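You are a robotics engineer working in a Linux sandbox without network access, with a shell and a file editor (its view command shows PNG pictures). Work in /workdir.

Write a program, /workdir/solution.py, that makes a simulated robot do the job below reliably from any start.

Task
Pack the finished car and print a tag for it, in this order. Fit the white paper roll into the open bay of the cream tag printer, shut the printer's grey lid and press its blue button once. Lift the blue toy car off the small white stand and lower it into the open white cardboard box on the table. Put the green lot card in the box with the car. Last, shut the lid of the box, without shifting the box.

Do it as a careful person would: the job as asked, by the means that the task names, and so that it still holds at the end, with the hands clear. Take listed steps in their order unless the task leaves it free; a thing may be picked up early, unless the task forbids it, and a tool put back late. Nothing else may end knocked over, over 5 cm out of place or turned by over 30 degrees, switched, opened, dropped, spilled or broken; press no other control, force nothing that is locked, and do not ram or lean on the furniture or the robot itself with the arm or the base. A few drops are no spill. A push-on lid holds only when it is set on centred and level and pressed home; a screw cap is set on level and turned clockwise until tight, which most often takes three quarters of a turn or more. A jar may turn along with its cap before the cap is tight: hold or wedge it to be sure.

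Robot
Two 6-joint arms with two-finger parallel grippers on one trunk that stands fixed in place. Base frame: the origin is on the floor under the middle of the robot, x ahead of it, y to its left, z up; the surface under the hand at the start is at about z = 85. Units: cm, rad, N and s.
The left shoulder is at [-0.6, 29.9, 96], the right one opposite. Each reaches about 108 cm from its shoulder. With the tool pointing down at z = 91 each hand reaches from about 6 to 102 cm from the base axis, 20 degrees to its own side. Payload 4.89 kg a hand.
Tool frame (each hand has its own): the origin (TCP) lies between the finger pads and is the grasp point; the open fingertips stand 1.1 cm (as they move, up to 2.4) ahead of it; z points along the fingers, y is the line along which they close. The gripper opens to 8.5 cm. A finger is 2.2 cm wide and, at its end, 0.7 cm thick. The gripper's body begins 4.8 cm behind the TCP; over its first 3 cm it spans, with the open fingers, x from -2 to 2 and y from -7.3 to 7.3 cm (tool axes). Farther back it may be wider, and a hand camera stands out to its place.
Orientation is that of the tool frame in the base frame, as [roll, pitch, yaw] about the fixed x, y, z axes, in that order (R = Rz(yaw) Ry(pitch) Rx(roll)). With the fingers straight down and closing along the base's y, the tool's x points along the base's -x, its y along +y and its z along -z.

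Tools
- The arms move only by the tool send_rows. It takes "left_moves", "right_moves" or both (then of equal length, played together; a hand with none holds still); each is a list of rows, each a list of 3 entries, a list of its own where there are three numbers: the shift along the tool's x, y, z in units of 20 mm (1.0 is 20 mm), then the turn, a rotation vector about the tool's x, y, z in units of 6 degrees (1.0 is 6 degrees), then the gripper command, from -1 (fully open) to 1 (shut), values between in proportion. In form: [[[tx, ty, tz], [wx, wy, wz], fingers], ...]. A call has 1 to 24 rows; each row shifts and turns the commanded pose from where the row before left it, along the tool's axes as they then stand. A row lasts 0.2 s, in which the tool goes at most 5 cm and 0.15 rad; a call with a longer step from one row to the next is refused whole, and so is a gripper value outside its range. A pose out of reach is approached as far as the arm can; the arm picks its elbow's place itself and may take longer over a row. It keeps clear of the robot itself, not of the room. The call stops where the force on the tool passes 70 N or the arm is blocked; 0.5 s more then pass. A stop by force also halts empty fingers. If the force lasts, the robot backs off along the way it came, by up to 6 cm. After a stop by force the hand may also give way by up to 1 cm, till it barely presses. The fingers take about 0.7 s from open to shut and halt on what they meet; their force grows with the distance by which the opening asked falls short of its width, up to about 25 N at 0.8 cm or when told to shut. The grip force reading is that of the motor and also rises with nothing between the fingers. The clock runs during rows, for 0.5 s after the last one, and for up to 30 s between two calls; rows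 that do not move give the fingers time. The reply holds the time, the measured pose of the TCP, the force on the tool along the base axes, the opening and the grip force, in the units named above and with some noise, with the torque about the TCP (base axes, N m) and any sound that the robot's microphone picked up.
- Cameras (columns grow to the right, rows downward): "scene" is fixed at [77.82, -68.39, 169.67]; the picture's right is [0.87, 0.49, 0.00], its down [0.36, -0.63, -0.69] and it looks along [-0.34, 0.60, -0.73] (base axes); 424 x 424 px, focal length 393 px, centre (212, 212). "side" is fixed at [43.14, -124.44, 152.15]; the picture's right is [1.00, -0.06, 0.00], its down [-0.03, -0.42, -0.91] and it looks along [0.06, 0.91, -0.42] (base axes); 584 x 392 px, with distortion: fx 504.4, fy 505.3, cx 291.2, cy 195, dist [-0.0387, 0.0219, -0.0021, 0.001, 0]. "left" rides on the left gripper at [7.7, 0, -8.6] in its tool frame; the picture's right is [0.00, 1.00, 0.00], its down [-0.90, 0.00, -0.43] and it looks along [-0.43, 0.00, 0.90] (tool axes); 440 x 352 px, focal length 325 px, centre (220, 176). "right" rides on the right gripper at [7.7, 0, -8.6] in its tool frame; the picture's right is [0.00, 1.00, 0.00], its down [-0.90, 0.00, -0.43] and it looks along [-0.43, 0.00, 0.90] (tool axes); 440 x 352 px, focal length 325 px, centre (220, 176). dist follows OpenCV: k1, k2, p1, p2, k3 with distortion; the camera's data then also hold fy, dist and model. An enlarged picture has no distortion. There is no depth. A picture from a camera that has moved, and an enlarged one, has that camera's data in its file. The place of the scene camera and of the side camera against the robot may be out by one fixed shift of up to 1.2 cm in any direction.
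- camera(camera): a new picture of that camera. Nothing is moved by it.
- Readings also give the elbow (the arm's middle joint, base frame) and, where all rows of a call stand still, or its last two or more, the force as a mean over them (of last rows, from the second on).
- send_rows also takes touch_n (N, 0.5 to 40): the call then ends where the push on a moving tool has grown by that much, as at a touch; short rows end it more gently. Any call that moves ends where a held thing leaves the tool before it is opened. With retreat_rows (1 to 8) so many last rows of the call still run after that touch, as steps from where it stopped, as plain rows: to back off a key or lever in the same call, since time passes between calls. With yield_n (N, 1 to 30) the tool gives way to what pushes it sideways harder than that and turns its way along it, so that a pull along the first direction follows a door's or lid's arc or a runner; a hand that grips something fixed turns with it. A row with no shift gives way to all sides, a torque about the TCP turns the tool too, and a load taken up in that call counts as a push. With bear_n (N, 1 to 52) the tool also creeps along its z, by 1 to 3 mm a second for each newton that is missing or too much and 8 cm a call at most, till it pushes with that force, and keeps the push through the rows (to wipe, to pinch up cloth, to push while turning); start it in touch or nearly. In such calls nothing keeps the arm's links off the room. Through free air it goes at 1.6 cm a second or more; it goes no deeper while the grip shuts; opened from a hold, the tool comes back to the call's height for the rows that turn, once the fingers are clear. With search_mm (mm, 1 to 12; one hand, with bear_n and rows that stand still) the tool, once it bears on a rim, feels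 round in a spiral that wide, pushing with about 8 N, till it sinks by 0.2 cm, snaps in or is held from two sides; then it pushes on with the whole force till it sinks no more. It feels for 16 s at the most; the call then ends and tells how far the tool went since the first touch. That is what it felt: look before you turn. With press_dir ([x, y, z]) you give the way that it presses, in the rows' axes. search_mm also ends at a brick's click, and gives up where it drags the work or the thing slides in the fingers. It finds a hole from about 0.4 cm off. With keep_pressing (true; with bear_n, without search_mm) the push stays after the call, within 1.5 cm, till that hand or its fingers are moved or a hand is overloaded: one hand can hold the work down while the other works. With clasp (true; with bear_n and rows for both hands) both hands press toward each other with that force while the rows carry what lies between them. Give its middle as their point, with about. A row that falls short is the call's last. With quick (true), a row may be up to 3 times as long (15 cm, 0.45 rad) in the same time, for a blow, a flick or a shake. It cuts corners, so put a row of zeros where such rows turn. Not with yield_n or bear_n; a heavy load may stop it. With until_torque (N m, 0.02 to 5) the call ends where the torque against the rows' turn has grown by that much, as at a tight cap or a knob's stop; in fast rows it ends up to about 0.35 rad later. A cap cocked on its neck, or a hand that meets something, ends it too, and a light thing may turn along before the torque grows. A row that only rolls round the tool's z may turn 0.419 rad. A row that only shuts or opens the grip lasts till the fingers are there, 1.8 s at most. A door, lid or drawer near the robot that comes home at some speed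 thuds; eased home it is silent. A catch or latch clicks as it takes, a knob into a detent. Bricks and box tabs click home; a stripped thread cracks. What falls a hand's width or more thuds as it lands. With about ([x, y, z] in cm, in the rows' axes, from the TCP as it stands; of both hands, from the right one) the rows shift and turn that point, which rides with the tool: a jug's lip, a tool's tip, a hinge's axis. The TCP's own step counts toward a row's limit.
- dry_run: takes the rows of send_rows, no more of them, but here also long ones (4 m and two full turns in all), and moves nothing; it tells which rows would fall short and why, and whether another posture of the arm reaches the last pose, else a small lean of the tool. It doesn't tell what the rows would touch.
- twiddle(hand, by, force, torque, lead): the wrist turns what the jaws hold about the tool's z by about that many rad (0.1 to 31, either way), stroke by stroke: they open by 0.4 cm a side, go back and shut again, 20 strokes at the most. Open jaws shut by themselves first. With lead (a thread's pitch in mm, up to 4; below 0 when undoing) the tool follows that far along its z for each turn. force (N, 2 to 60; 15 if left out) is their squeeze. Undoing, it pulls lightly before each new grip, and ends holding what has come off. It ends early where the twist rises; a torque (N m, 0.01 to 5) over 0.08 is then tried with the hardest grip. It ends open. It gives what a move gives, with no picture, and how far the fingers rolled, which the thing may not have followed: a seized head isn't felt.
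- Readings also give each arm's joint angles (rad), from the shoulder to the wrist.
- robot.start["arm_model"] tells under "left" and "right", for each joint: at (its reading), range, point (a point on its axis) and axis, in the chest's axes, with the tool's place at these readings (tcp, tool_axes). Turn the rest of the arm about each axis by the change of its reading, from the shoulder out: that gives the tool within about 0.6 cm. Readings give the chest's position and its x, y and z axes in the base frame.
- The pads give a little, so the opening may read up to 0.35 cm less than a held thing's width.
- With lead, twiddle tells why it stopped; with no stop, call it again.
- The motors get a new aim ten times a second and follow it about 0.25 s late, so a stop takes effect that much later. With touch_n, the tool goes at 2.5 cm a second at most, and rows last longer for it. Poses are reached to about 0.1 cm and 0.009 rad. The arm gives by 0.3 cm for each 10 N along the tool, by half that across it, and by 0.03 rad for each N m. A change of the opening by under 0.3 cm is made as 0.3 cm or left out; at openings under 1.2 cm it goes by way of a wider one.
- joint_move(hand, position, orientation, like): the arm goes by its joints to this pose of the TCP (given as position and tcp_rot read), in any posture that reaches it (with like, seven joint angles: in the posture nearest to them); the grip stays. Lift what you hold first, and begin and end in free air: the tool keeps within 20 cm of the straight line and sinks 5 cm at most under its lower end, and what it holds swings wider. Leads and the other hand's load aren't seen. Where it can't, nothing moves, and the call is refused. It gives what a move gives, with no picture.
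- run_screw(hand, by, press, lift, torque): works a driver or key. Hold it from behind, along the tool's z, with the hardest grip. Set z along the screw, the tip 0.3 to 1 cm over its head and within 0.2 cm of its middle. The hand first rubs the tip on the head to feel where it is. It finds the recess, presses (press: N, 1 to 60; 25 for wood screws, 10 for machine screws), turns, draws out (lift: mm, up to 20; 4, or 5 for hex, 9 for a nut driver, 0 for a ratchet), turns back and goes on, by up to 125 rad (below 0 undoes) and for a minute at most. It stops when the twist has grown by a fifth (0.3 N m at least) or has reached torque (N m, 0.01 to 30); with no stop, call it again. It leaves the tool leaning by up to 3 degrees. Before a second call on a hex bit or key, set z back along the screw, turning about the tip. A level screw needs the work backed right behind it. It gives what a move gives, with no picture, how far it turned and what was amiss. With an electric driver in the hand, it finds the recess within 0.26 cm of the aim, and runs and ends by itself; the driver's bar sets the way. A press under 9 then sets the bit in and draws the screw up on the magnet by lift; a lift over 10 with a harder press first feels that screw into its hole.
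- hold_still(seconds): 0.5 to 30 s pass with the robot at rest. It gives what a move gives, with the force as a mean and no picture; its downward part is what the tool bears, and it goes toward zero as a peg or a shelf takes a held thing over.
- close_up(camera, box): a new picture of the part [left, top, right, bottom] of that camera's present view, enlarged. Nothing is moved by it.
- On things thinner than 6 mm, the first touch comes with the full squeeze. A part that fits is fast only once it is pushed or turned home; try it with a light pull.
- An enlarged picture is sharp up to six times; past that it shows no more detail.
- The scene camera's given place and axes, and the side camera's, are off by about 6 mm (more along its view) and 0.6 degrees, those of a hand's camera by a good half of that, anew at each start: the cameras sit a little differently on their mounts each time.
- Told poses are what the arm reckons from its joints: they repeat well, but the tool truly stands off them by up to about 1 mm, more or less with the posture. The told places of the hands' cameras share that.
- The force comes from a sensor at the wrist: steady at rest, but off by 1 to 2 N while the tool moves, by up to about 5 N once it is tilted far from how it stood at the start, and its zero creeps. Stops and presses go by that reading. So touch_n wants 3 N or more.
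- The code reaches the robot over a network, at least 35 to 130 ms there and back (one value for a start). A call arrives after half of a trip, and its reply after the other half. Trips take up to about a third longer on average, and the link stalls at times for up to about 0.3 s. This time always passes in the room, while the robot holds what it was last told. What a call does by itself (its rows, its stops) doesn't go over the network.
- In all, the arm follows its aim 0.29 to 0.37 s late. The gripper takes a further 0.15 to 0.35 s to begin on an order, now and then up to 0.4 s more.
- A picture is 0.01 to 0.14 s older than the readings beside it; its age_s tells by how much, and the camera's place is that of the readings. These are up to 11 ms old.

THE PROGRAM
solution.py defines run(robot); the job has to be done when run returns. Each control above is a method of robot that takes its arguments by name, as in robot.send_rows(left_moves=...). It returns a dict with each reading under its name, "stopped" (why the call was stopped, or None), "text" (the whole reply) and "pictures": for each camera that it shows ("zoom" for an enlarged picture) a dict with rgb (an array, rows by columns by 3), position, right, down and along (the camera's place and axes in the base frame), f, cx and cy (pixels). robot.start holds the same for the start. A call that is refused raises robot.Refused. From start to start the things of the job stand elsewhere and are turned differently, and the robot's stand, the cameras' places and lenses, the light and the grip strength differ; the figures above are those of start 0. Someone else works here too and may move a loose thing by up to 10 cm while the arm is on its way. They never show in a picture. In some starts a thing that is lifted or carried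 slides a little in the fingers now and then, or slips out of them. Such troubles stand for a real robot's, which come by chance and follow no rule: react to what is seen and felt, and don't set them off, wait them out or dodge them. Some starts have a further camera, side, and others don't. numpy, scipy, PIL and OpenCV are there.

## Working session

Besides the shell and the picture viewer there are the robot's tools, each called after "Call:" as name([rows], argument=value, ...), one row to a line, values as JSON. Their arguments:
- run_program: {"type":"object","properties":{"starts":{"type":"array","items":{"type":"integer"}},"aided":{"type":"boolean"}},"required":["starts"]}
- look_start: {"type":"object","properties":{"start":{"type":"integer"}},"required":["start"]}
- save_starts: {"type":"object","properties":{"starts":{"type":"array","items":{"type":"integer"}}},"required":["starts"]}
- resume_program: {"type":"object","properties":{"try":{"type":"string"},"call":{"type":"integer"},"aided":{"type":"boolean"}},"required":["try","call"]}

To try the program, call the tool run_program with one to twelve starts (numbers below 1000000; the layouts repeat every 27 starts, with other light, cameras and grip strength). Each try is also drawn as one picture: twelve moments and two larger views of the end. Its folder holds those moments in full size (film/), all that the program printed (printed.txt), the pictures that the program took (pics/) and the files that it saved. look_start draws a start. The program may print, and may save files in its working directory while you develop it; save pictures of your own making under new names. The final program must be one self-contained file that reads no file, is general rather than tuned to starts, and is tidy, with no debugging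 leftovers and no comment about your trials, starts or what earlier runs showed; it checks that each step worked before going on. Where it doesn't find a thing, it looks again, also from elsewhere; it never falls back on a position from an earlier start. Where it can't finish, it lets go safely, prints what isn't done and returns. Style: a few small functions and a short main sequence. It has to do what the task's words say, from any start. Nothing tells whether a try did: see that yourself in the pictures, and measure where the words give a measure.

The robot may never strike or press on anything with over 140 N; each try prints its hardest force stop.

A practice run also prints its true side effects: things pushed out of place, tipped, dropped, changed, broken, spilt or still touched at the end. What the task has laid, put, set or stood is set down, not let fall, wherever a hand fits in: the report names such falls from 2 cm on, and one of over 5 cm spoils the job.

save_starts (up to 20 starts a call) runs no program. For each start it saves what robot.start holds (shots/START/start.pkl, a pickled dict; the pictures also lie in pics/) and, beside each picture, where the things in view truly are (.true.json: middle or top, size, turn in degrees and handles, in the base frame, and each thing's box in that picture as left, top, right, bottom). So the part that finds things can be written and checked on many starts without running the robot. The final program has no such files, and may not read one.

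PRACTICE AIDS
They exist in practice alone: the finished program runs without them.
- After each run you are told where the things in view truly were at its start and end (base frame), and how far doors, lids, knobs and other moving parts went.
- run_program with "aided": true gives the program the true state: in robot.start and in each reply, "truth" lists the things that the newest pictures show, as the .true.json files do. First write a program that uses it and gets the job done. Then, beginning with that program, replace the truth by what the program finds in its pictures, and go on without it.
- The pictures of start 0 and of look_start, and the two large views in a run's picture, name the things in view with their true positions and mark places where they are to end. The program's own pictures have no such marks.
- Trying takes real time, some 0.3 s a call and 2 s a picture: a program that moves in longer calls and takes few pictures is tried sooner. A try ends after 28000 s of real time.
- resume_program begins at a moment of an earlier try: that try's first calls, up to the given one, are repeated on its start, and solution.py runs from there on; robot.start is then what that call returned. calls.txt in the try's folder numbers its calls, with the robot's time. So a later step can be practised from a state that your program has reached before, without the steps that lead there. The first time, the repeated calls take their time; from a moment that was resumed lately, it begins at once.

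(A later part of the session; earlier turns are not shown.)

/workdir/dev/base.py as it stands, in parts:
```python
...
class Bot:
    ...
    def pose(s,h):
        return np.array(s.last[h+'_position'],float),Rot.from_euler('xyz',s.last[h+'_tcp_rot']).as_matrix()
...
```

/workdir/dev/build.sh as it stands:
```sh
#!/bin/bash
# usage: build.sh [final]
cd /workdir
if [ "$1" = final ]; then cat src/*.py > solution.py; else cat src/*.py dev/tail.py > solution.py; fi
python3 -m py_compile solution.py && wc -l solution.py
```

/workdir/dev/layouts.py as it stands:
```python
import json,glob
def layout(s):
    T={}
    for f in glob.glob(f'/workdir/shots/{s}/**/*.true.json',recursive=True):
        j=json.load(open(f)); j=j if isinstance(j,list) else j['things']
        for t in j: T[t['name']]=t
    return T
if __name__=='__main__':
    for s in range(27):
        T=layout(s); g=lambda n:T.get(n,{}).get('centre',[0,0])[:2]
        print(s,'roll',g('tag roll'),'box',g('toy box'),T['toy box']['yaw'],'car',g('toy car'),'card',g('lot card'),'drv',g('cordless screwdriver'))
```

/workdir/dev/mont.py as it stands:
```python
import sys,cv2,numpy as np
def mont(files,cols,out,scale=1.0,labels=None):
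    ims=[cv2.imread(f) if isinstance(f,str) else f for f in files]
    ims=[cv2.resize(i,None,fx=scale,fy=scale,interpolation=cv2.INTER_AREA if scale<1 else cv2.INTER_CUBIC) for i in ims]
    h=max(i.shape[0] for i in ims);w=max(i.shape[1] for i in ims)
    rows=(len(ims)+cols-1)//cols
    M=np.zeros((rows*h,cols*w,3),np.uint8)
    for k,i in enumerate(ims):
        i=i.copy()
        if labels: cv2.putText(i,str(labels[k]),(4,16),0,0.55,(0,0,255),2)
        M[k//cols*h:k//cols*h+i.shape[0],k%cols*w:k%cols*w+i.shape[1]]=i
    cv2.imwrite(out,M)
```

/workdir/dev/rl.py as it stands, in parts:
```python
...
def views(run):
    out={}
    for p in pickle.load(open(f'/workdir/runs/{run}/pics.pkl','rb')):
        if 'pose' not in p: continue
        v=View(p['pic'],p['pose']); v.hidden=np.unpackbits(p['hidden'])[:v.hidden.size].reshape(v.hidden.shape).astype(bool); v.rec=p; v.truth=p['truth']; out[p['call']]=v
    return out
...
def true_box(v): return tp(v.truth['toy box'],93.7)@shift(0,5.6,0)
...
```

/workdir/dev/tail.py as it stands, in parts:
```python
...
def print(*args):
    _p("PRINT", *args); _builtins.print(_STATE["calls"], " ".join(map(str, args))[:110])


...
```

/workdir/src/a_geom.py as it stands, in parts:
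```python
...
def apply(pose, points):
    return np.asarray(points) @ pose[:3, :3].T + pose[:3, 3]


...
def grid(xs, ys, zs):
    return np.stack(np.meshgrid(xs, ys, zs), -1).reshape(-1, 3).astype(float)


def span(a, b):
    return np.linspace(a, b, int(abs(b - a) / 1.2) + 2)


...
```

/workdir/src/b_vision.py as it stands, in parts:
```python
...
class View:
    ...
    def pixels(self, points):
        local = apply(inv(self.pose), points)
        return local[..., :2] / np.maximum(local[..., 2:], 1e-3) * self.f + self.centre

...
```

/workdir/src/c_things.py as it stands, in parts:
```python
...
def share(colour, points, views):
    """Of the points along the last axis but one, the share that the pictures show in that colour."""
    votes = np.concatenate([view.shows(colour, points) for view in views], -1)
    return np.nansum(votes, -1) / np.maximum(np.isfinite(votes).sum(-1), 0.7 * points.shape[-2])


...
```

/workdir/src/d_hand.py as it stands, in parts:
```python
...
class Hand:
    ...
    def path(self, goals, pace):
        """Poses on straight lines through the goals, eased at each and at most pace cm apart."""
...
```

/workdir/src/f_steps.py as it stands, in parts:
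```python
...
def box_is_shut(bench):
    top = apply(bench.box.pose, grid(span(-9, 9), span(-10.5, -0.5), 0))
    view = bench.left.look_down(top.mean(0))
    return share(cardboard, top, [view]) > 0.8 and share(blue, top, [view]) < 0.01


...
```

```bash
cd /workdir && cat runs/024_start15/log.txt | tail -70 | cut -c1-200; cat dev/tail.py; cat dev/pp.py; cat dev/rl.py
```

```text
[144] find car q 0.71 at [64.76 40.41 94.08] 55 err [-0.05 -0.1  -0.12] 0.9
[149] check (other 0.31) box q 0.73 at [51.87 22.16 93.7 ] -89 err [ 0.03 -0.13 -0.  ] -0.1
[153] check (other 0.69) box q 0.69 at [51.99 22.32 93.7 ] -89 err [-0.12 -0.   -0.  ] -0.4
[153] BOXMEAN2 lid 100.0 true 100.0 box q 0.00 at [51.93 22.24 93.7 ] -89 err [-0.04 -0.07 -0.  ] -0.3
[153] room 2 of 2 2.77
[156] check (other 0.63) car q 0.63 at [64.62 40.47 94.35] 53 err [-0.08  0.04  0.15] -0.6
[158] check (other 0.60) car q 0.60 at [64.59 40.42 94.34] 54 err [-0.14  0.03  0.14] -0.0
[161] t=310.4 SEAT toy car left [ 1.15 -0.02  3.45] z 112.5 tilt 0 w 5.65 
[169] reseat car q 0.50 by [-0.14  0.    0.24] pivot 0.0 middle err [-0.05  0.02  0.03] tilt 10 true 10
[172] lower_into_box (other 0.65) box q 0.65 at [52.4  22.48 93.7 ] -89 err [-0.28  0.4  -0.  ] -0.4
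[174] lower_into_box (other 0.32) box q 0.49 at [52.36 22.45 93.7 ] -90 err [-0.25  0.36 -0.  ] -0.5
[177] t=337.0 send_rows stopped=stopped in row 7 (left hand): TOUCH [] w=5.65,8.53
[177] touch short 1.13
[178] t=338.9 TRUTH toy car [46.0, 22.2, 88.9] by 24.7 yaw -180.0 tilt 0 now None
[184] check (other 0.11) box q 0.69 at [51.88 22.08 93.7 ] -90 err [ 0.02  0.08 -0.  ] 0.4
[184] BOXMEAN1 lid 100.0 true 100.9 box q 0.00 at [51.88 22.08 93.7 ] -90 err [ 0.02  0.08 -0.  ] 0.4
[184] find car q 0.78 at [45.8  20.46 91.42] -90 err [-0.13 -0.1  -0.18] 0.1
[184] == pack_card t 355.2 cpu 13.0
[189] check (other 0.72) box q 0.72 at [51.91 22.21 93.7 ] -90 err [-0.11  0.11 -0.  ] 0.4
[193] check (other 0.00) box q 0.67 at [51.78 22.12 93.7 ] -90 err [-0.02 -0.02 -0.  ] 0.4
[193] BOXMEAN2 lid 100.0 true 100.9 box q 0.00 at [51.84 22.17 93.7 ] -90 err [-0.07  0.04 -0.  ] 0.4
[201] check (other 0.84) card q 0.84 at [ 44.11 -32.03  91.88] 90 err [0.03 0.21 0.18] -0.5
[205] check (other 0.85) card q 0.87 at [ 44.02 -32.06  91.72] 90 err [0.06 0.12 0.02] -0.4
[207] t=407.8 TRUTH lot card [43.5, -31.8, 92.3] by 0.7 yaw -92.0 tilt 21 now None
[208] t=410.3 SEAT lot card right [ 0.2  -0.07  5.03] z 102.4 tilt 21 w 0.05 
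[216] t=436.8 SEAT lot card left [0.19 0.02 4.31] z 126.1 tilt 0 w 0.05 
[222] DRY right hand would fall short: row 14, 15, 16, 17, 18 (row 14: joint 3 at its end (1 is at the shoulder); short by 3.1 cm and 0.122 rad; no clear posture reaches the last pose from here; it do
[230] reseat card q 0.70 by [-0.19 -0.   -0.93] pivot 1.0 middle err [-0.25 -0.12 -0.61] tilt 70 true 69
[233] lower_into_box (other 0.13) box q 0.76 at [52.3 22.3 93.7] -90 err [-0.2  0.5 -0. ] 0.0
[235] lower_into_box (other 0.37) box q 0.59 at [52.27 22.35 93.7 ] -90 err [-0.25  0.47 -0.  ] 0.2
[237] t=483.4 TRUTH box lid [53.1, 22.1, 99.8] by 0.1 yaw None tilt None now 101.6
[237] t=483.4 send_rows stopped=stopped in row 8 (left hand): TOUCH [] w=0.05,8.53
[237] touch short 0.3
[238] t=484.7 TRUTH toy car [45.5, 22.2, 88.9] by 0.5 yaw 180.0 tilt 0 now None
[238] t=484.7 TRUTH toy box [45.9, 22.1, 89.3] by 0.5 yaw -90.0 tilt 0 now None
[238] t=484.7 TRUTH lot card [50.0, 22.3, 89.0] by 54.6 yaw -91.0 tilt 73 now None
[238] t=484.7 TRUTH box lid [52.7, 22.1, 99.8] by 0.4 yaw None tilt None now 101.6
[239] t=488.6 TRUTH lot card [49.6, 22.3, 88.9] by 0.4 yaw -90.0 tilt 69 now None
[244] check (other 0.24) box q 0.57 at [51.37 22.07 93.7 ] -90 err [ 0.03  0.07 -0.  ] -0.5
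[244] BOXMEAN1 lid 101.0 true 101.7 box q 0.00 at [51.37 22.07 93.7 ] -90 err [ 0.03  0.07 -0.  ] -0.5
[244] share green 0.089
[244] == shut_box t 501.3 cpu 14.3
[244] room 2 of 2 21.63
[249] t=517.0 TRUTH box lid [45.1, 22.1, 94.2] by 9.4 yaw None tilt None now 5.1
[251] t=520.0 TRUTH box lid [45.1, 22.1, 93.6] by 0.6 yaw None tilt None now -0.0
[251] t=520.0 send_rows stopped=stopped in row 8 (left hand): TOUCH ['heard: thud'] w=0.0,8.53
[251] touch short 0.97
[256] share cardboard 0.0
[262] room 2 of 2 21.63
[269] t=556.0 send_rows stopped=stopped in row 8 (left hand): TOUCH [] w=0.0,8.53
[269] touch short 0.98
[274] share cardboard 0.0
[280] room 2 of 2 21.63
[287] t=591.4 send_rows stopped=stopped in row 8 (left hand): TOUCH [] w=0.0,8.53
[287] touch short 0.99
[292] share cardboard 0.006
[298] room 2 of 2 21.63
[305] t=626.6 send_rows stopped=stopped in row 8 (left hand): TOUCH [] w=0.0,8.53
[305] touch short 0.97
[310] share cardboard 0.0
[316] room 2 of 2 21.63
[323] t=661.9 send_rows stopped=stopped in row 8 (left hand): TOUCH [] w=0.0,8.53
[323] touch short 0.98
[328] share cardboard 0.0
[334] room 2 of 2 21.63
[341] t=697.2 send_rows stopped=stopped in row 8 (left hand): TOUCH [] w=0.0,8.53
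[341] touch short 0.97
[346] share cardboard 0.0
[352] PRINT Not done: shut the box
[352] end t 713.6


# ---- development logging (not part of the final program) ----
import pickle as _pickle, traceback as _traceback, builtins as _builtins, sys as _sys, time as _time
np.set_printoptions(precision=2, suppress=True, linewidth=170)
_TRUTH, _PICS, _STATE, _HANDS = {}, [], {"calls": 0, "t": 0}, {}
_LOG = open("log.txt", "w")


def _p(*args):
    _builtins.print(f"[{_STATE['calls']}]", *args, file=_LOG, flush=True)


def print(*args):
    _p("PRINT", *args); _builtins.print(_STATE["calls"], " ".join(map(str, args))[:110])


def _true_pose(name):
    T = _TRUTH
    tp = lambda t, z=None, dy=0: shift(*t["centre"][:2], t["centre"][2] if z is None else z) @ turn("z", t.get("yaw", 0) + dy)
    try:
        if name == "roll": return shift(*T["tag roll"]["centre"]) @ shift(z=3)
        if name == "lying": return tp(T["tag roll"])
        if name == "printer": return shift(*T["print button"]["centre"][:2], 93.9)
        if name == "car": return tp(T["toy car"], None, 90) @ shift(1.87, 0, 2.7)
        if name == "card": return tp(T["lot card"])
        if name == "box": return tp(T["toy box"], 93.7) @ shift(0, 5.6, 0)
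        if name == "screwdriver": return shift(*T["cordless screwdriver"]["centre"][:2], 105)
    except KeyError:
        return None


def _name(shape):
    for n, S in ("roll", ROLL), ("lying", LYING_ROLL), ("printer", PRINTER), ("car", CAR), ("card", CARD), ("screwdriver", DRIVER):
        if shape is S: return n
    return "box"


def _log(tag, shape, pose, quality):
    n = _name(shape); P = _true_pose(n)
    if pose is None: return _p(f"{tag} {n}: none")
    e = "" if P is None else f"err {(inv(P) @ pose)[:3, 3]} {(heading(inv(P) @ pose) + shape.period / 2) % max(shape.period, 1e-6) - shape.period / 2:.1f}"
    _p(f"{tag} {n} q {quality:.2f} at {pose[:3, 3]} {heading(pose):.0f} {e}")


_find, _fit, _share, _sight, _reseat, _touch, _see, _attempt, _by_room = find, fit, share, Thing.sight, Hand.reseat, Hand.touch, Hand.see, attempt, by_room
_NAMES = {"roll": "tag roll", "car": "toy car", "card": "lot card"}
_MIDDLE = {"roll": (0, 0, -3), "car": (-1.87, 0, -2.7), "card": (0, 0, 0)}


def find(shape, views, *a, **k):
    r = _find(shape, views, *a, **k)
    if _sys._getframe(1).f_code.co_name != "sight": _log("find", shape, *r)
    else: _STATE["found"] = r[1]
    return r


def fit(*a):
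    r = _fit(*a)
    if _sys._getframe(1).f_code.co_name != "find": _STATE["fit"] = r[1]
    return r


def share(colour, points, views):
    r = _share(colour, points, views)
    if np.ndim(r) == 0: _p("share", colour.__name__, round(float(r), 3))
    return r


def by_room(options, room, enough=2.5):
    r = _by_room(options, room, enough)
    _p("room", len(r), "of", len(options), round(room(r[0]), 2) if r else None)
    return r


def _s(self, *views):
    try:
        pose = _sight(self, *views)
    except Mishap:
        _p("lost", self.name, _STATE["fit"], _STATE["found"]); raise
    _log(_sys._getframe(1).f_code.co_name + f" (other {_STATE['found']:.2f})", self.shape, pose, _STATE["fit"])
    return pose


def _r(self, outline, views):
    before = self.load.seat
    try:
        _reseat(self, outline, views)
    finally:
        D = self.load.seat @ inv(before); n = self.load.thing.name
        mid = apply(self.pose @ self.load.seat, _MIDDLE[n]); true = _TRUTH.get(_NAMES[n], {})
        _p(f"reseat {n} q {_STATE['fit']:.2f} by {D[:3, 3]} pivot {np.degrees(np.arctan2(D[0, 2], D[0, 0])):.1f} middle err {(mid - true.get('centre', mid)) @ self.pose[:3, :3]} tilt {np.degrees(np.arccos(abs((self.pose @ self.load.seat)[2, 2]))):.0f} true {true.get('tilt')}")


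def _t(self, goal, force):
    r = _touch(self, goal, force); _p("touch short", round(r, 2)); return r


def _v(self, *a, **k):
    v = _see(self, *a, **k)
    _PICS[-1].update(pose=v.pose, hidden=np.packbits(v.hidden), hand_pose=self.pose, seat=self.load and self.load.seat, other=(self.other.pose, self.other.width, self.other.load and self.other.load.seat))
    return v


_lib = look_into_box


def look_into_box(bench, *a):
    v = _lib(bench, *a); _log(f"BOXMEAN{len(a)} lid {bench.lid} true {_TRUTH.get('box lid', {}).get('now')}", bench.box.shape, bench.box.pose, 0); return v


def attempt(robot, bench, act, *a):
    _p("==", act.__name__, "t", _STATE["t"], "cpu", round(_time.process_time(), 1)); _HANDS.update(left=bench.left, right=bench.right)
    return _attempt(robot, bench, act, *a)


Thing.sight, Hand.reseat, Hand.touch, Hand.see = _s, _r, _t, _v


class _Spy:
    def __init__(self, robot):
        self.robot, self.start, self.Refused, self.shown, self.seats = robot, robot.start, robot.Refused, {}, {}
        self.take(robot.start, "start")

    def take(self, reply, what):
        truth = reply.get("truth") or []
        _STATE["t"] = reply.get("t", _STATE["t"])
        held = {_NAMES[h.load.thing.name]: h for h in _HANDS.values() if h.load}
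        for t in truth if isinstance(truth, list) else truth["things"]:
            _TRUTH[t["name"]] = t
            if t["name"] in ("car roof", "parts tray") or any(w in t["name"] for w in ("wheel", "screw ", " screw", "cord")) and "driver" not in t["name"]: continue
            if t["name"] in held:
                s = held[t["name"]].side
                if s + "_position" in reply:
                    local = (np.array(t["centre"]) - reply[s + "_position"]) @ Rotation.from_euler("xyz", reply[s + "_tcp_rot"]).as_matrix()
                    old = self.seats.get((t["name"], s))
                    if old is None or abs(local - old).max() > 0.2:
                        self.seats[t["name"], s] = local
                        _p(f"t={reply.get('t')} SEAT {t['name']} {s} {local} z {t['centre'][2]} tilt {t.get('tilt')} w {reply[s + '_gripper_width']}", "" if old is None else "SLID")
                continue
            for s in ("left", "right"): self.seats.pop((t["name"], s), None)
            key = [*t.get("centre", t.get("top")), t.get("tilt", 0) / 10, t.get("now", 0) / 6 if "lid" in t["name"] else 0]
            old = self.shown.setdefault(t["name"], key)
            if max(abs(a - b) for a, b in zip(key, old)) > 0.25:
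                self.shown[t["name"]] = key
                _p(f"t={reply.get('t')} TRUTH {t['name']} {key[:3]} by {np.linalg.norm(np.subtract(key[:3], old[:3])):.1f} yaw {t.get('yaw')} tilt {t.get('tilt')} now {t.get('now')}")
        text = reply.get("text", "")
        heard = [l for l in text.split("\n") if l.startswith("heard")]
        if reply.get("stopped") or heard:
            _p(f"t={reply.get('t')} {what} stopped={(reply.get('stopped') or '').replace('the force on the tool changed by as much as was asked', 'TOUCH').split('; the commanded')[0][:170]} {heard} w={reply.get('left_gripper_width')},{reply.get('right_gripper_width')}")
        if what == "dry_run" and "every row is in reach" not in text: _p("DRY", text.replace("\n", " | ")[:300])
        if what == "send_rows" and "short" in text: _p("SHORT", [l for l in text.split("\n") if "short" in l])
        for name, pic in (reply.get("pictures") or {}).items():
            _PICS.append(dict(call=_STATE["calls"], hand=name, pic=pic, truth=dict(_TRUTH)))
        return reply

    def __getattr__(self, name):
        def call(**args):
            _STATE["calls"] += 1
            return self.take(getattr(self.robot, name)(**args), name)
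        return call


_run = run


def run(robot):
    try:
        _run(_Spy(robot))
    except Exception:
        _p(_traceback.format_exc()[-900:]); _builtins.print('EXC', _STATE['calls'], _traceback.format_exc().strip().split('\n')[-1][:160])
    _p("end t", _STATE["t"])
    _pickle.dump(_PICS, open("pics.pkl", "wb"))
# usage: pp.py run_dir_glob cols scale [calls...]  -> view/m1.png of the pictures the program took
import sys,glob,pickle; sys.path.insert(0,'/workdir/dev')
from mont import mont
d=sorted(glob.glob(f'/workdir/runs/{sys.argv[1]}'))[0]
P=[p for p in pickle.load(open(d+'/pics.pkl','rb')) if p['hand'] in('left','right','zoom')]
print([p['call'] for p in P])
if len(sys.argv)>4: P=[p for p in P if str(p['call']) in sys.argv[4:]]
mont([p['pic']['rgb'][...,::-1].copy() for p in P],int(sys.argv[2]),'/workdir/view/m1.png',float(sys.argv[3]),labels=[f"{p['call']} {p['hand']}" for p in P])
# loader of the views of a run (dev/tail.py format)
import pickle,glob,sys
for f in sorted(glob.glob('/workdir/src/[a-e]_*.py')): exec(open(f).read())
sys.path.insert(0,'/workdir/dev')
from mont import mont
np.set_printoptions(precision=2,suppress=True,linewidth=170)
def views(run):
    out={}
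    for p in pickle.load(open(f'/workdir/runs/{run}/pics.pkl','rb')):
        if 'pose' not in p: continue
        v=View(p['pic'],p['pose']); v.hidden=np.unpackbits(p['hidden'])[:v.hidden.size].reshape(v.hidden.shape).astype(bool); v.rec=p; v.truth=p['truth']; out[p['call']]=v
    return out
def tp(t,z=None,dy=0): return shift(*t["centre"][:2], t["centre"][2] if z is None else z) @ turn("z", t.get("yaw", 0) + dy)
def true_box(v): return tp(v.truth['toy box'],93.7)@shift(0,5.6,0)
def err(T,P):
    D=inv(T)@P; return np.array([*D[:3,3],heading(D)])
def draw(v,items=(),s=2,gamma=0.8,crop=None):
    im=cv2.resize((np.clip(v.rgb*0.85,0,1)**gamma*255).astype(np.uint8)[...,::-1],None,fx=s,fy=s,interpolation=cv2.INTER_CUBIC)
    allp=[]
    for (o,T),col in zip(items,[(0,0,255),(0,160,0),(255,0,255),(255,0,0)]*3):
        for u in v.pixels(apply(T,o[:,0] if o.ndim==3 else o)):
            if abs(u).max()<5000: cv2.circle(im,tuple(int(x) for x in np.round((u+0.5)*s-0.5)),1,col,-1); allp.append((u+.5)*s)
    if crop:
        c=np.mean(allp,0).astype(int); x=int(np.clip(c[0]-crop//2,0,im.shape[1]-crop)); y=int(np.clip(c[1]-crop//2,0,im.shape[0]-crop)); im=im[y:y+crop,x:x+crop]
    return im
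```

```bash
cd /workdir && python3 dev/pp.py '024_start15' 2 1.0 244 256 && cp view/m1.png view/m2.png && python3 dev/pp.py '024_start14' 2 1.0
```

```text
[0, 0, 1, 2, 5, 8, 12, 15, 18, 23, 25, 37, 39, 43, 46, 50, 53, 58, 60, 67, 68, 85, 94, 101, 106, 110, 113, 115, 130, 133, 136, 140, 143, 149, 153, 156, 158, 164, 168, 169, 172, 174, 184, 189, 193, 198, 201, 205, 225, 229, 230, 233, 235, 244, 256, 274, 292, 310, 328, 346]
[0, 0, 1, 2, 5, 8, 12, 15, 18, 23, 25, 32, 33, 50, 59, 66, 71, 75, 78, 80, 86, 90, 91, 94, 96, 106, 111, 115, 120, 123, 127, 147, 151, 152, 155, 157, 167, 179]
```

View /workdir/view/m2.png

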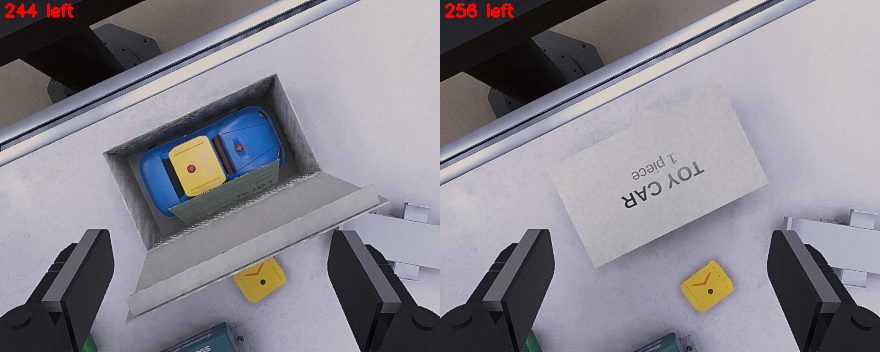

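```bash
cd /workdir && cat > dev/shutchk.py <<'E'
import sys,glob,os
exec(open('/workdir/dev/rl.py').read())
for d in sorted(glob.glob('/workdir/runs/0[12]*_start*')):
    if not os.path.exists(d+'/pics.pkl'): continue
    try: V=views(os.path.basename(d))
    except Exception as e: continue
    for c,v in V.items():
        t=v.truth
        if 'box lid' not in t or 'toy box' not in t: continue
        B=true_box(v)
        mid=apply(B,(0,-5.6,0))
        if np.linalg.norm(v.pose[:2,3]-mid[:2])>8 or v.pose[2,2]>-0.99: continue
        top=apply(B,grid(span(-9,9),span(-10.5,-.5),0))
        u=np.round(v.pixels(top)).astype(int)
        ok=(u[:,0]>=0)&(u[:,0]<440)&(u[:,1]>=0)&(u[:,1]<352)
        col=v.rgb[u[ok,1],u[ok,0]]
        if t['box lid'].get('now',100)<5:
            print(os.path.basename(d),c,'lid',t['box lid'].get('now'),np.median(col,0),'card',share(cardboard,top,[v]).round(2),'pale',share(pale,top,[v]).round(2))
E
python3 dev/shutchk.py
```

```text
016_start6 155 lid -0.0 [0.89 0.89 0.83] card 1.0 pale 0.99
016_start6 166 lid -0.0 [0.97 0.96 0.91] card 1.0 pale 1.0
016_start6 180 lid -0.0 [0.96 0.96 0.91] card 1.0 pale 1.0
016_start6 194 lid -0.0 [0.96 0.96 0.9 ] card 1.0 pale 1.0
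016_start6 208 lid -0.0 [0.97 0.96 0.91] card 1.0 pale 1.0
016_start7 150 lid -0.0 [0.92 0.92 0.87] card 1.0 pale 1.0
017_start12 160 lid -0.0 [0.93 0.93 0.89] card 0.98 pale 0.98
017_start5 159 lid -0.0 [0.9  0.9  0.85] card 1.0 pale 0.99
017_start9 160 lid -0.0 [0.89 0.89 0.86] card 1.0 pale 0.99
023_start13 266 lid -0.0 [0.96 0.96 0.9 ] card 1.0 pale 1.0
024_start14 179 lid -0.0 [0.93 0.93 0.89] card 1.0 pale 0.99
024_start15 256 lid -0.0 [0.94 0.94 0.93] card 0.0 pale 0.99
024_start15 274 lid -0.0 [0.94 0.94 0.93] card 0.0 pale 1.0
024_start15 292 lid -0.0 [0.94 0.95 0.93] card 0.01 pale 0.99
024_start15 310 lid -0.0 [0.94 0.94 0.93] card 0.0 pale 1.0
024_start15 328 lid -0.0 [0.94 0.94 0.93] card 0.0 pale 0.99
024_start15 346 lid -0.0 [0.94 0.94 0.93] card 0.0 pale 1.0
024_start25 180 lid -0.0 [0.9  0.9  0.86] card 0.99 pale 0.98
```

```bash
cd /workdir && python3 - <<'E'
p='src/f_steps.py'
s=open(p).read()
s=s.replace("return share(cardboard, top, [view]) > 0.8 and share(blue, top, [view]) < 0.01","return share(pale, top, [view]) > 0.85 and share(blue, top, [view]) < 0.01")
open(p,'w').write(s)
E
dev/build.sh; grep -h "reseat card\|reseat car \|reseat roll" runs/02[2-4]*/log.txt | cut -c1-150; python3 dev/layouts.py | cut -c1-150
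```

```text
1078 solution.py
[17] reseat roll q 0.60 by [-0.06  0.    0.05] pivot -0.2 middle err [ 0.08 -0.06 -0.04] tilt 45 true 45
[18] reseat roll q 0.53 by [ 0.11  0.   -0.16] pivot -0.0 middle err [ 0.1   0.03 -0.06] tilt 45 true 45
[17] reseat roll q 0.64 by [-0.09 -0.    0.05] pivot -0.1 middle err [0.1  0.04 0.02] tilt 45 true 44
[18] reseat roll q 0.63 by [-0.04 -0.   -0.11] pivot 0.4 middle err [-0.    0.03 -0.02] tilt 45 true 45
[18] reseat roll q 0.50 by [ 0.49 -0.   -0.47] pivot -3.9 middle err [ 0.16 -0.03 -0.18] tilt 41 true 45
[35] reseat roll q 0.51 by [-0.16  0.    0.06] pivot -0.1 middle err [-0.16 -0.02  0.14] tilt 45 true 46
[165] reseat car q 0.50 by [-0.28 -0.    0.31] pivot -1.1 middle err [-0.14 -0.02  0.14] tilt 10 true 10
[240] reseat card q 0.61 by [-0.08  0.   -0.15] pivot 0.9 middle err [-0.22  0.01 -0.14] tilt 70 true 110
[30] reseat roll q 0.38 by [-0.13  0.    0.15] pivot 0.2 middle err [-0.1   0.1   0.11] tilt 45 true 45
[90] reseat car q 0.53 by [-0.08  0.   -0.06] pivot 3.0 middle err [-0.07  0.01 -0.22] tilt 10 true 10
[165] reseat card q 0.30 by [0. 0. 0.] pivot -0.0 middle err [ 16.11  -4.   -24.07] tilt 70 true 180
[189] reseat card q 0.19 by [0. 0. 0.] pivot -0.0 middle err [ 16.    -4.17 -24.13] tilt 70 true 180
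[213] reseat card q 0.28 by [0. 0. 0.] pivot -0.0 middle err [ 16.17  -4.18 -24.  ] tilt 70 true 180
[237] reseat card q 0.31 by [-1.33 -0.    0.71] pivot -18.9 middle err [ 13.23  -3.87 -23.6 ] tilt 70 true 180
[31] reseat roll q 0.62 by [ 0.02  0.   -0.09] pivot 0.0 middle err [-0.15 -0.02  0.02] tilt 45 true 45
[33] reseat roll q 0.43 by [ 0.02 -0.    0.14] pivot -0.2 middle err [-0.05  0.12  0.02] tilt 45 true 46
[91] reseat car q 0.47 by [ 0.04  0.   -0.16] pivot 3.7 middle err [ 0.   -0.01 -0.34] tilt 11 true 10
[152] reseat card q 0.48 by [ 0.15 -0.   -0.13] pivot -0.7 middle err [-0.04 -0.12 -0.01] tilt 70 true 70
[68] reseat roll q 0.55 by [-0.13  0.    0.06] pivot -0.0 middle err [-0.15  0.06  0.06] tilt 45 true 45
[169] reseat car q 0.50 by [-0.14  0.    0.24] pivot 0.0 middle err [-0.05  0.02  0.03] tilt 10 true 10
[230] reseat card q 0.70 by [-0.19 -0.   -0.93] pivot 1.0 middle err [-0.25 -0.12 -0.61] tilt 70 true 69
[34] reseat roll q 0.50 by [-0.02  0.   -0.03] pivot 0.3 middle err [-0.19  0.1   0.14] tilt 45 true 45
[92] reseat car q 0.40 by [ 0.08 -0.   -0.29] pivot 3.3 middle err [ 0.2  -0.15 -0.28] tilt 11 true 10
[153] reseat card q 0.65 by [ 0.26  0.   -0.14] pivot -2.0 middle err [-0.08  0.07 -0.03] tilt 70 true 70
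0 roll [44.0, -15.0] box [36.6, 1.7] -81.0 car [58.7, 34.2] card [39.0, -37.0] drv [63.5, -11.5]
1 roll [36.9, -9.1] box [37.0, 11.1] -1.0 car [58.7, 34.2] card [38.9, -37.0] drv [63.5, -11.5]
2 roll [45.8, -23.6] box [41.8, -1.9] 177.0 car [63.7, 29.2] card [44.0, -42.0] drv [68.5, -16.5]
3 roll [47.9, -18.2] box [38.6, 8.6] -14.0 car [58.7, 39.2] card [38.9, -32.0] drv [63.5, -6.5]
4 roll [46.9, -21.1] box [48.0, 3.7] 171.0 car [58.7, 34.2] card [39.0, -37.0] drv [63.5, -11.5]
5 roll [49.1, -25.5] box [46.9, -5.5] -87.0 car [63.7, 34.2] card [43.9, -37.0] drv [68.5, -11.5]
6 roll [50.1, -13.1] box [43.6, 7.7] 110.0 car [63.7, 39.2] card [44.0, -32.0] drv [0, 0]
7 roll [40.2, -6.4] box [44.4, 10.7] 92.0 car [58.7, 34.2] card [39.0, -37.0] drv [63.5, -11.5]
8 roll [38.3, -10.6] box [34.4, 14.5] -89.0 car [58.7, 34.2] card [38.9, -37.0] drv [63.5, -11.5]
9 roll [49.7, -21.3] box [46.2, -1.7] -89.0 car [63.7, 39.2] card [43.9, -32.0] drv [68.5, -6.5]
10 roll [41.0, -30.2] box [41.4, 2.6] 1.0 car [63.7, 29.2] card [43.9, -42.0] drv [68.5, -16.5]
11 roll [42.8, -9.8] box [39.7, 12.4] 125.0 car [58.7, 34.2] card [39.0, -37.0] drv [63.5, -11.5]
12 roll [46.4, -25.5] box [43.0, 2.2] -65.0 car [63.7, 29.2] card [44.0, -42.0] drv [68.5, -16.5]
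13 roll [44.2, -6.0] box [38.5, 21.0] 127.0 car [58.7, 29.2] card [39.0, -42.0] drv [63.5, -16.5]
14 roll [43.4, -4.2] box [36.5, 18.6] -94.0 car [58.7, 39.2] card [39.0, -32.0] drv [63.5, -6.5]
15 roll [47.4, -8.5] box [46.4, 22.1] -89.0 car [63.7, 39.2] card [43.9, -32.0] drv [68.5, -6.5]
16 roll [45.6, -26.8] box [38.9, 12.9] -117.0 car [58.7, 34.2] card [38.9, -37.0] drv [63.5, -11.5]
17 roll [48.0, -8.7] box [43.7, 9.8] -6.0 car [63.7, 34.2] card [44.0, -37.0] drv [68.5, -11.5]
18 roll [38.7, -23.2] box [43.5, 4.1] 106.0 car [63.7, 34.2] card [43.9, -37.0] drv [68.5, -11.5]
19 roll [33.5, -13.9] box [39.7, 9.0] 46.0 car [58.7, 34.2] card [38.9, -37.0] drv [63.5, -11.5]
20 roll [47.7, -19.6] box [41.3, 14.9] 87.0 car [58.7, 39.2] card [39.0, -32.0] drv [63.5, -6.5]
21 roll [44.6, -15.9] box [39.5, 12.5] 115.0 car [58.7, 29.2] card [39.0, -42.0] drv [63.5, -16.5]
22 roll [35.9, -18.5] box [38.1, 2.2] 10.0 car [58.7, 29.2] card [39.0, -42.0] drv [63.5, -16.5]
23 roll [37.8, -28.0] box [41.7, 10.5] -95.0 car [58.7, 34.2] card [38.9, -37.0] drv [63.5, -11.5]
24 roll [39.4, -13.5] box [35.5, 2.8] 71.0 car [58.7, 29.2] card [39.0, -42.0] drv [63.5, -16.5]
25 roll [42.5, -9.9] box [42.0, 28.8] -80.0 car [58.7, 39.2] card [38.9, -32.0] drv [63.5, -6.5]
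26 roll [35.3, -22.8] box [35.9, -3.3] 111.0 car [58.7, 34.2] card [39.0, -37.0] drv [63.5, -11.5]
```

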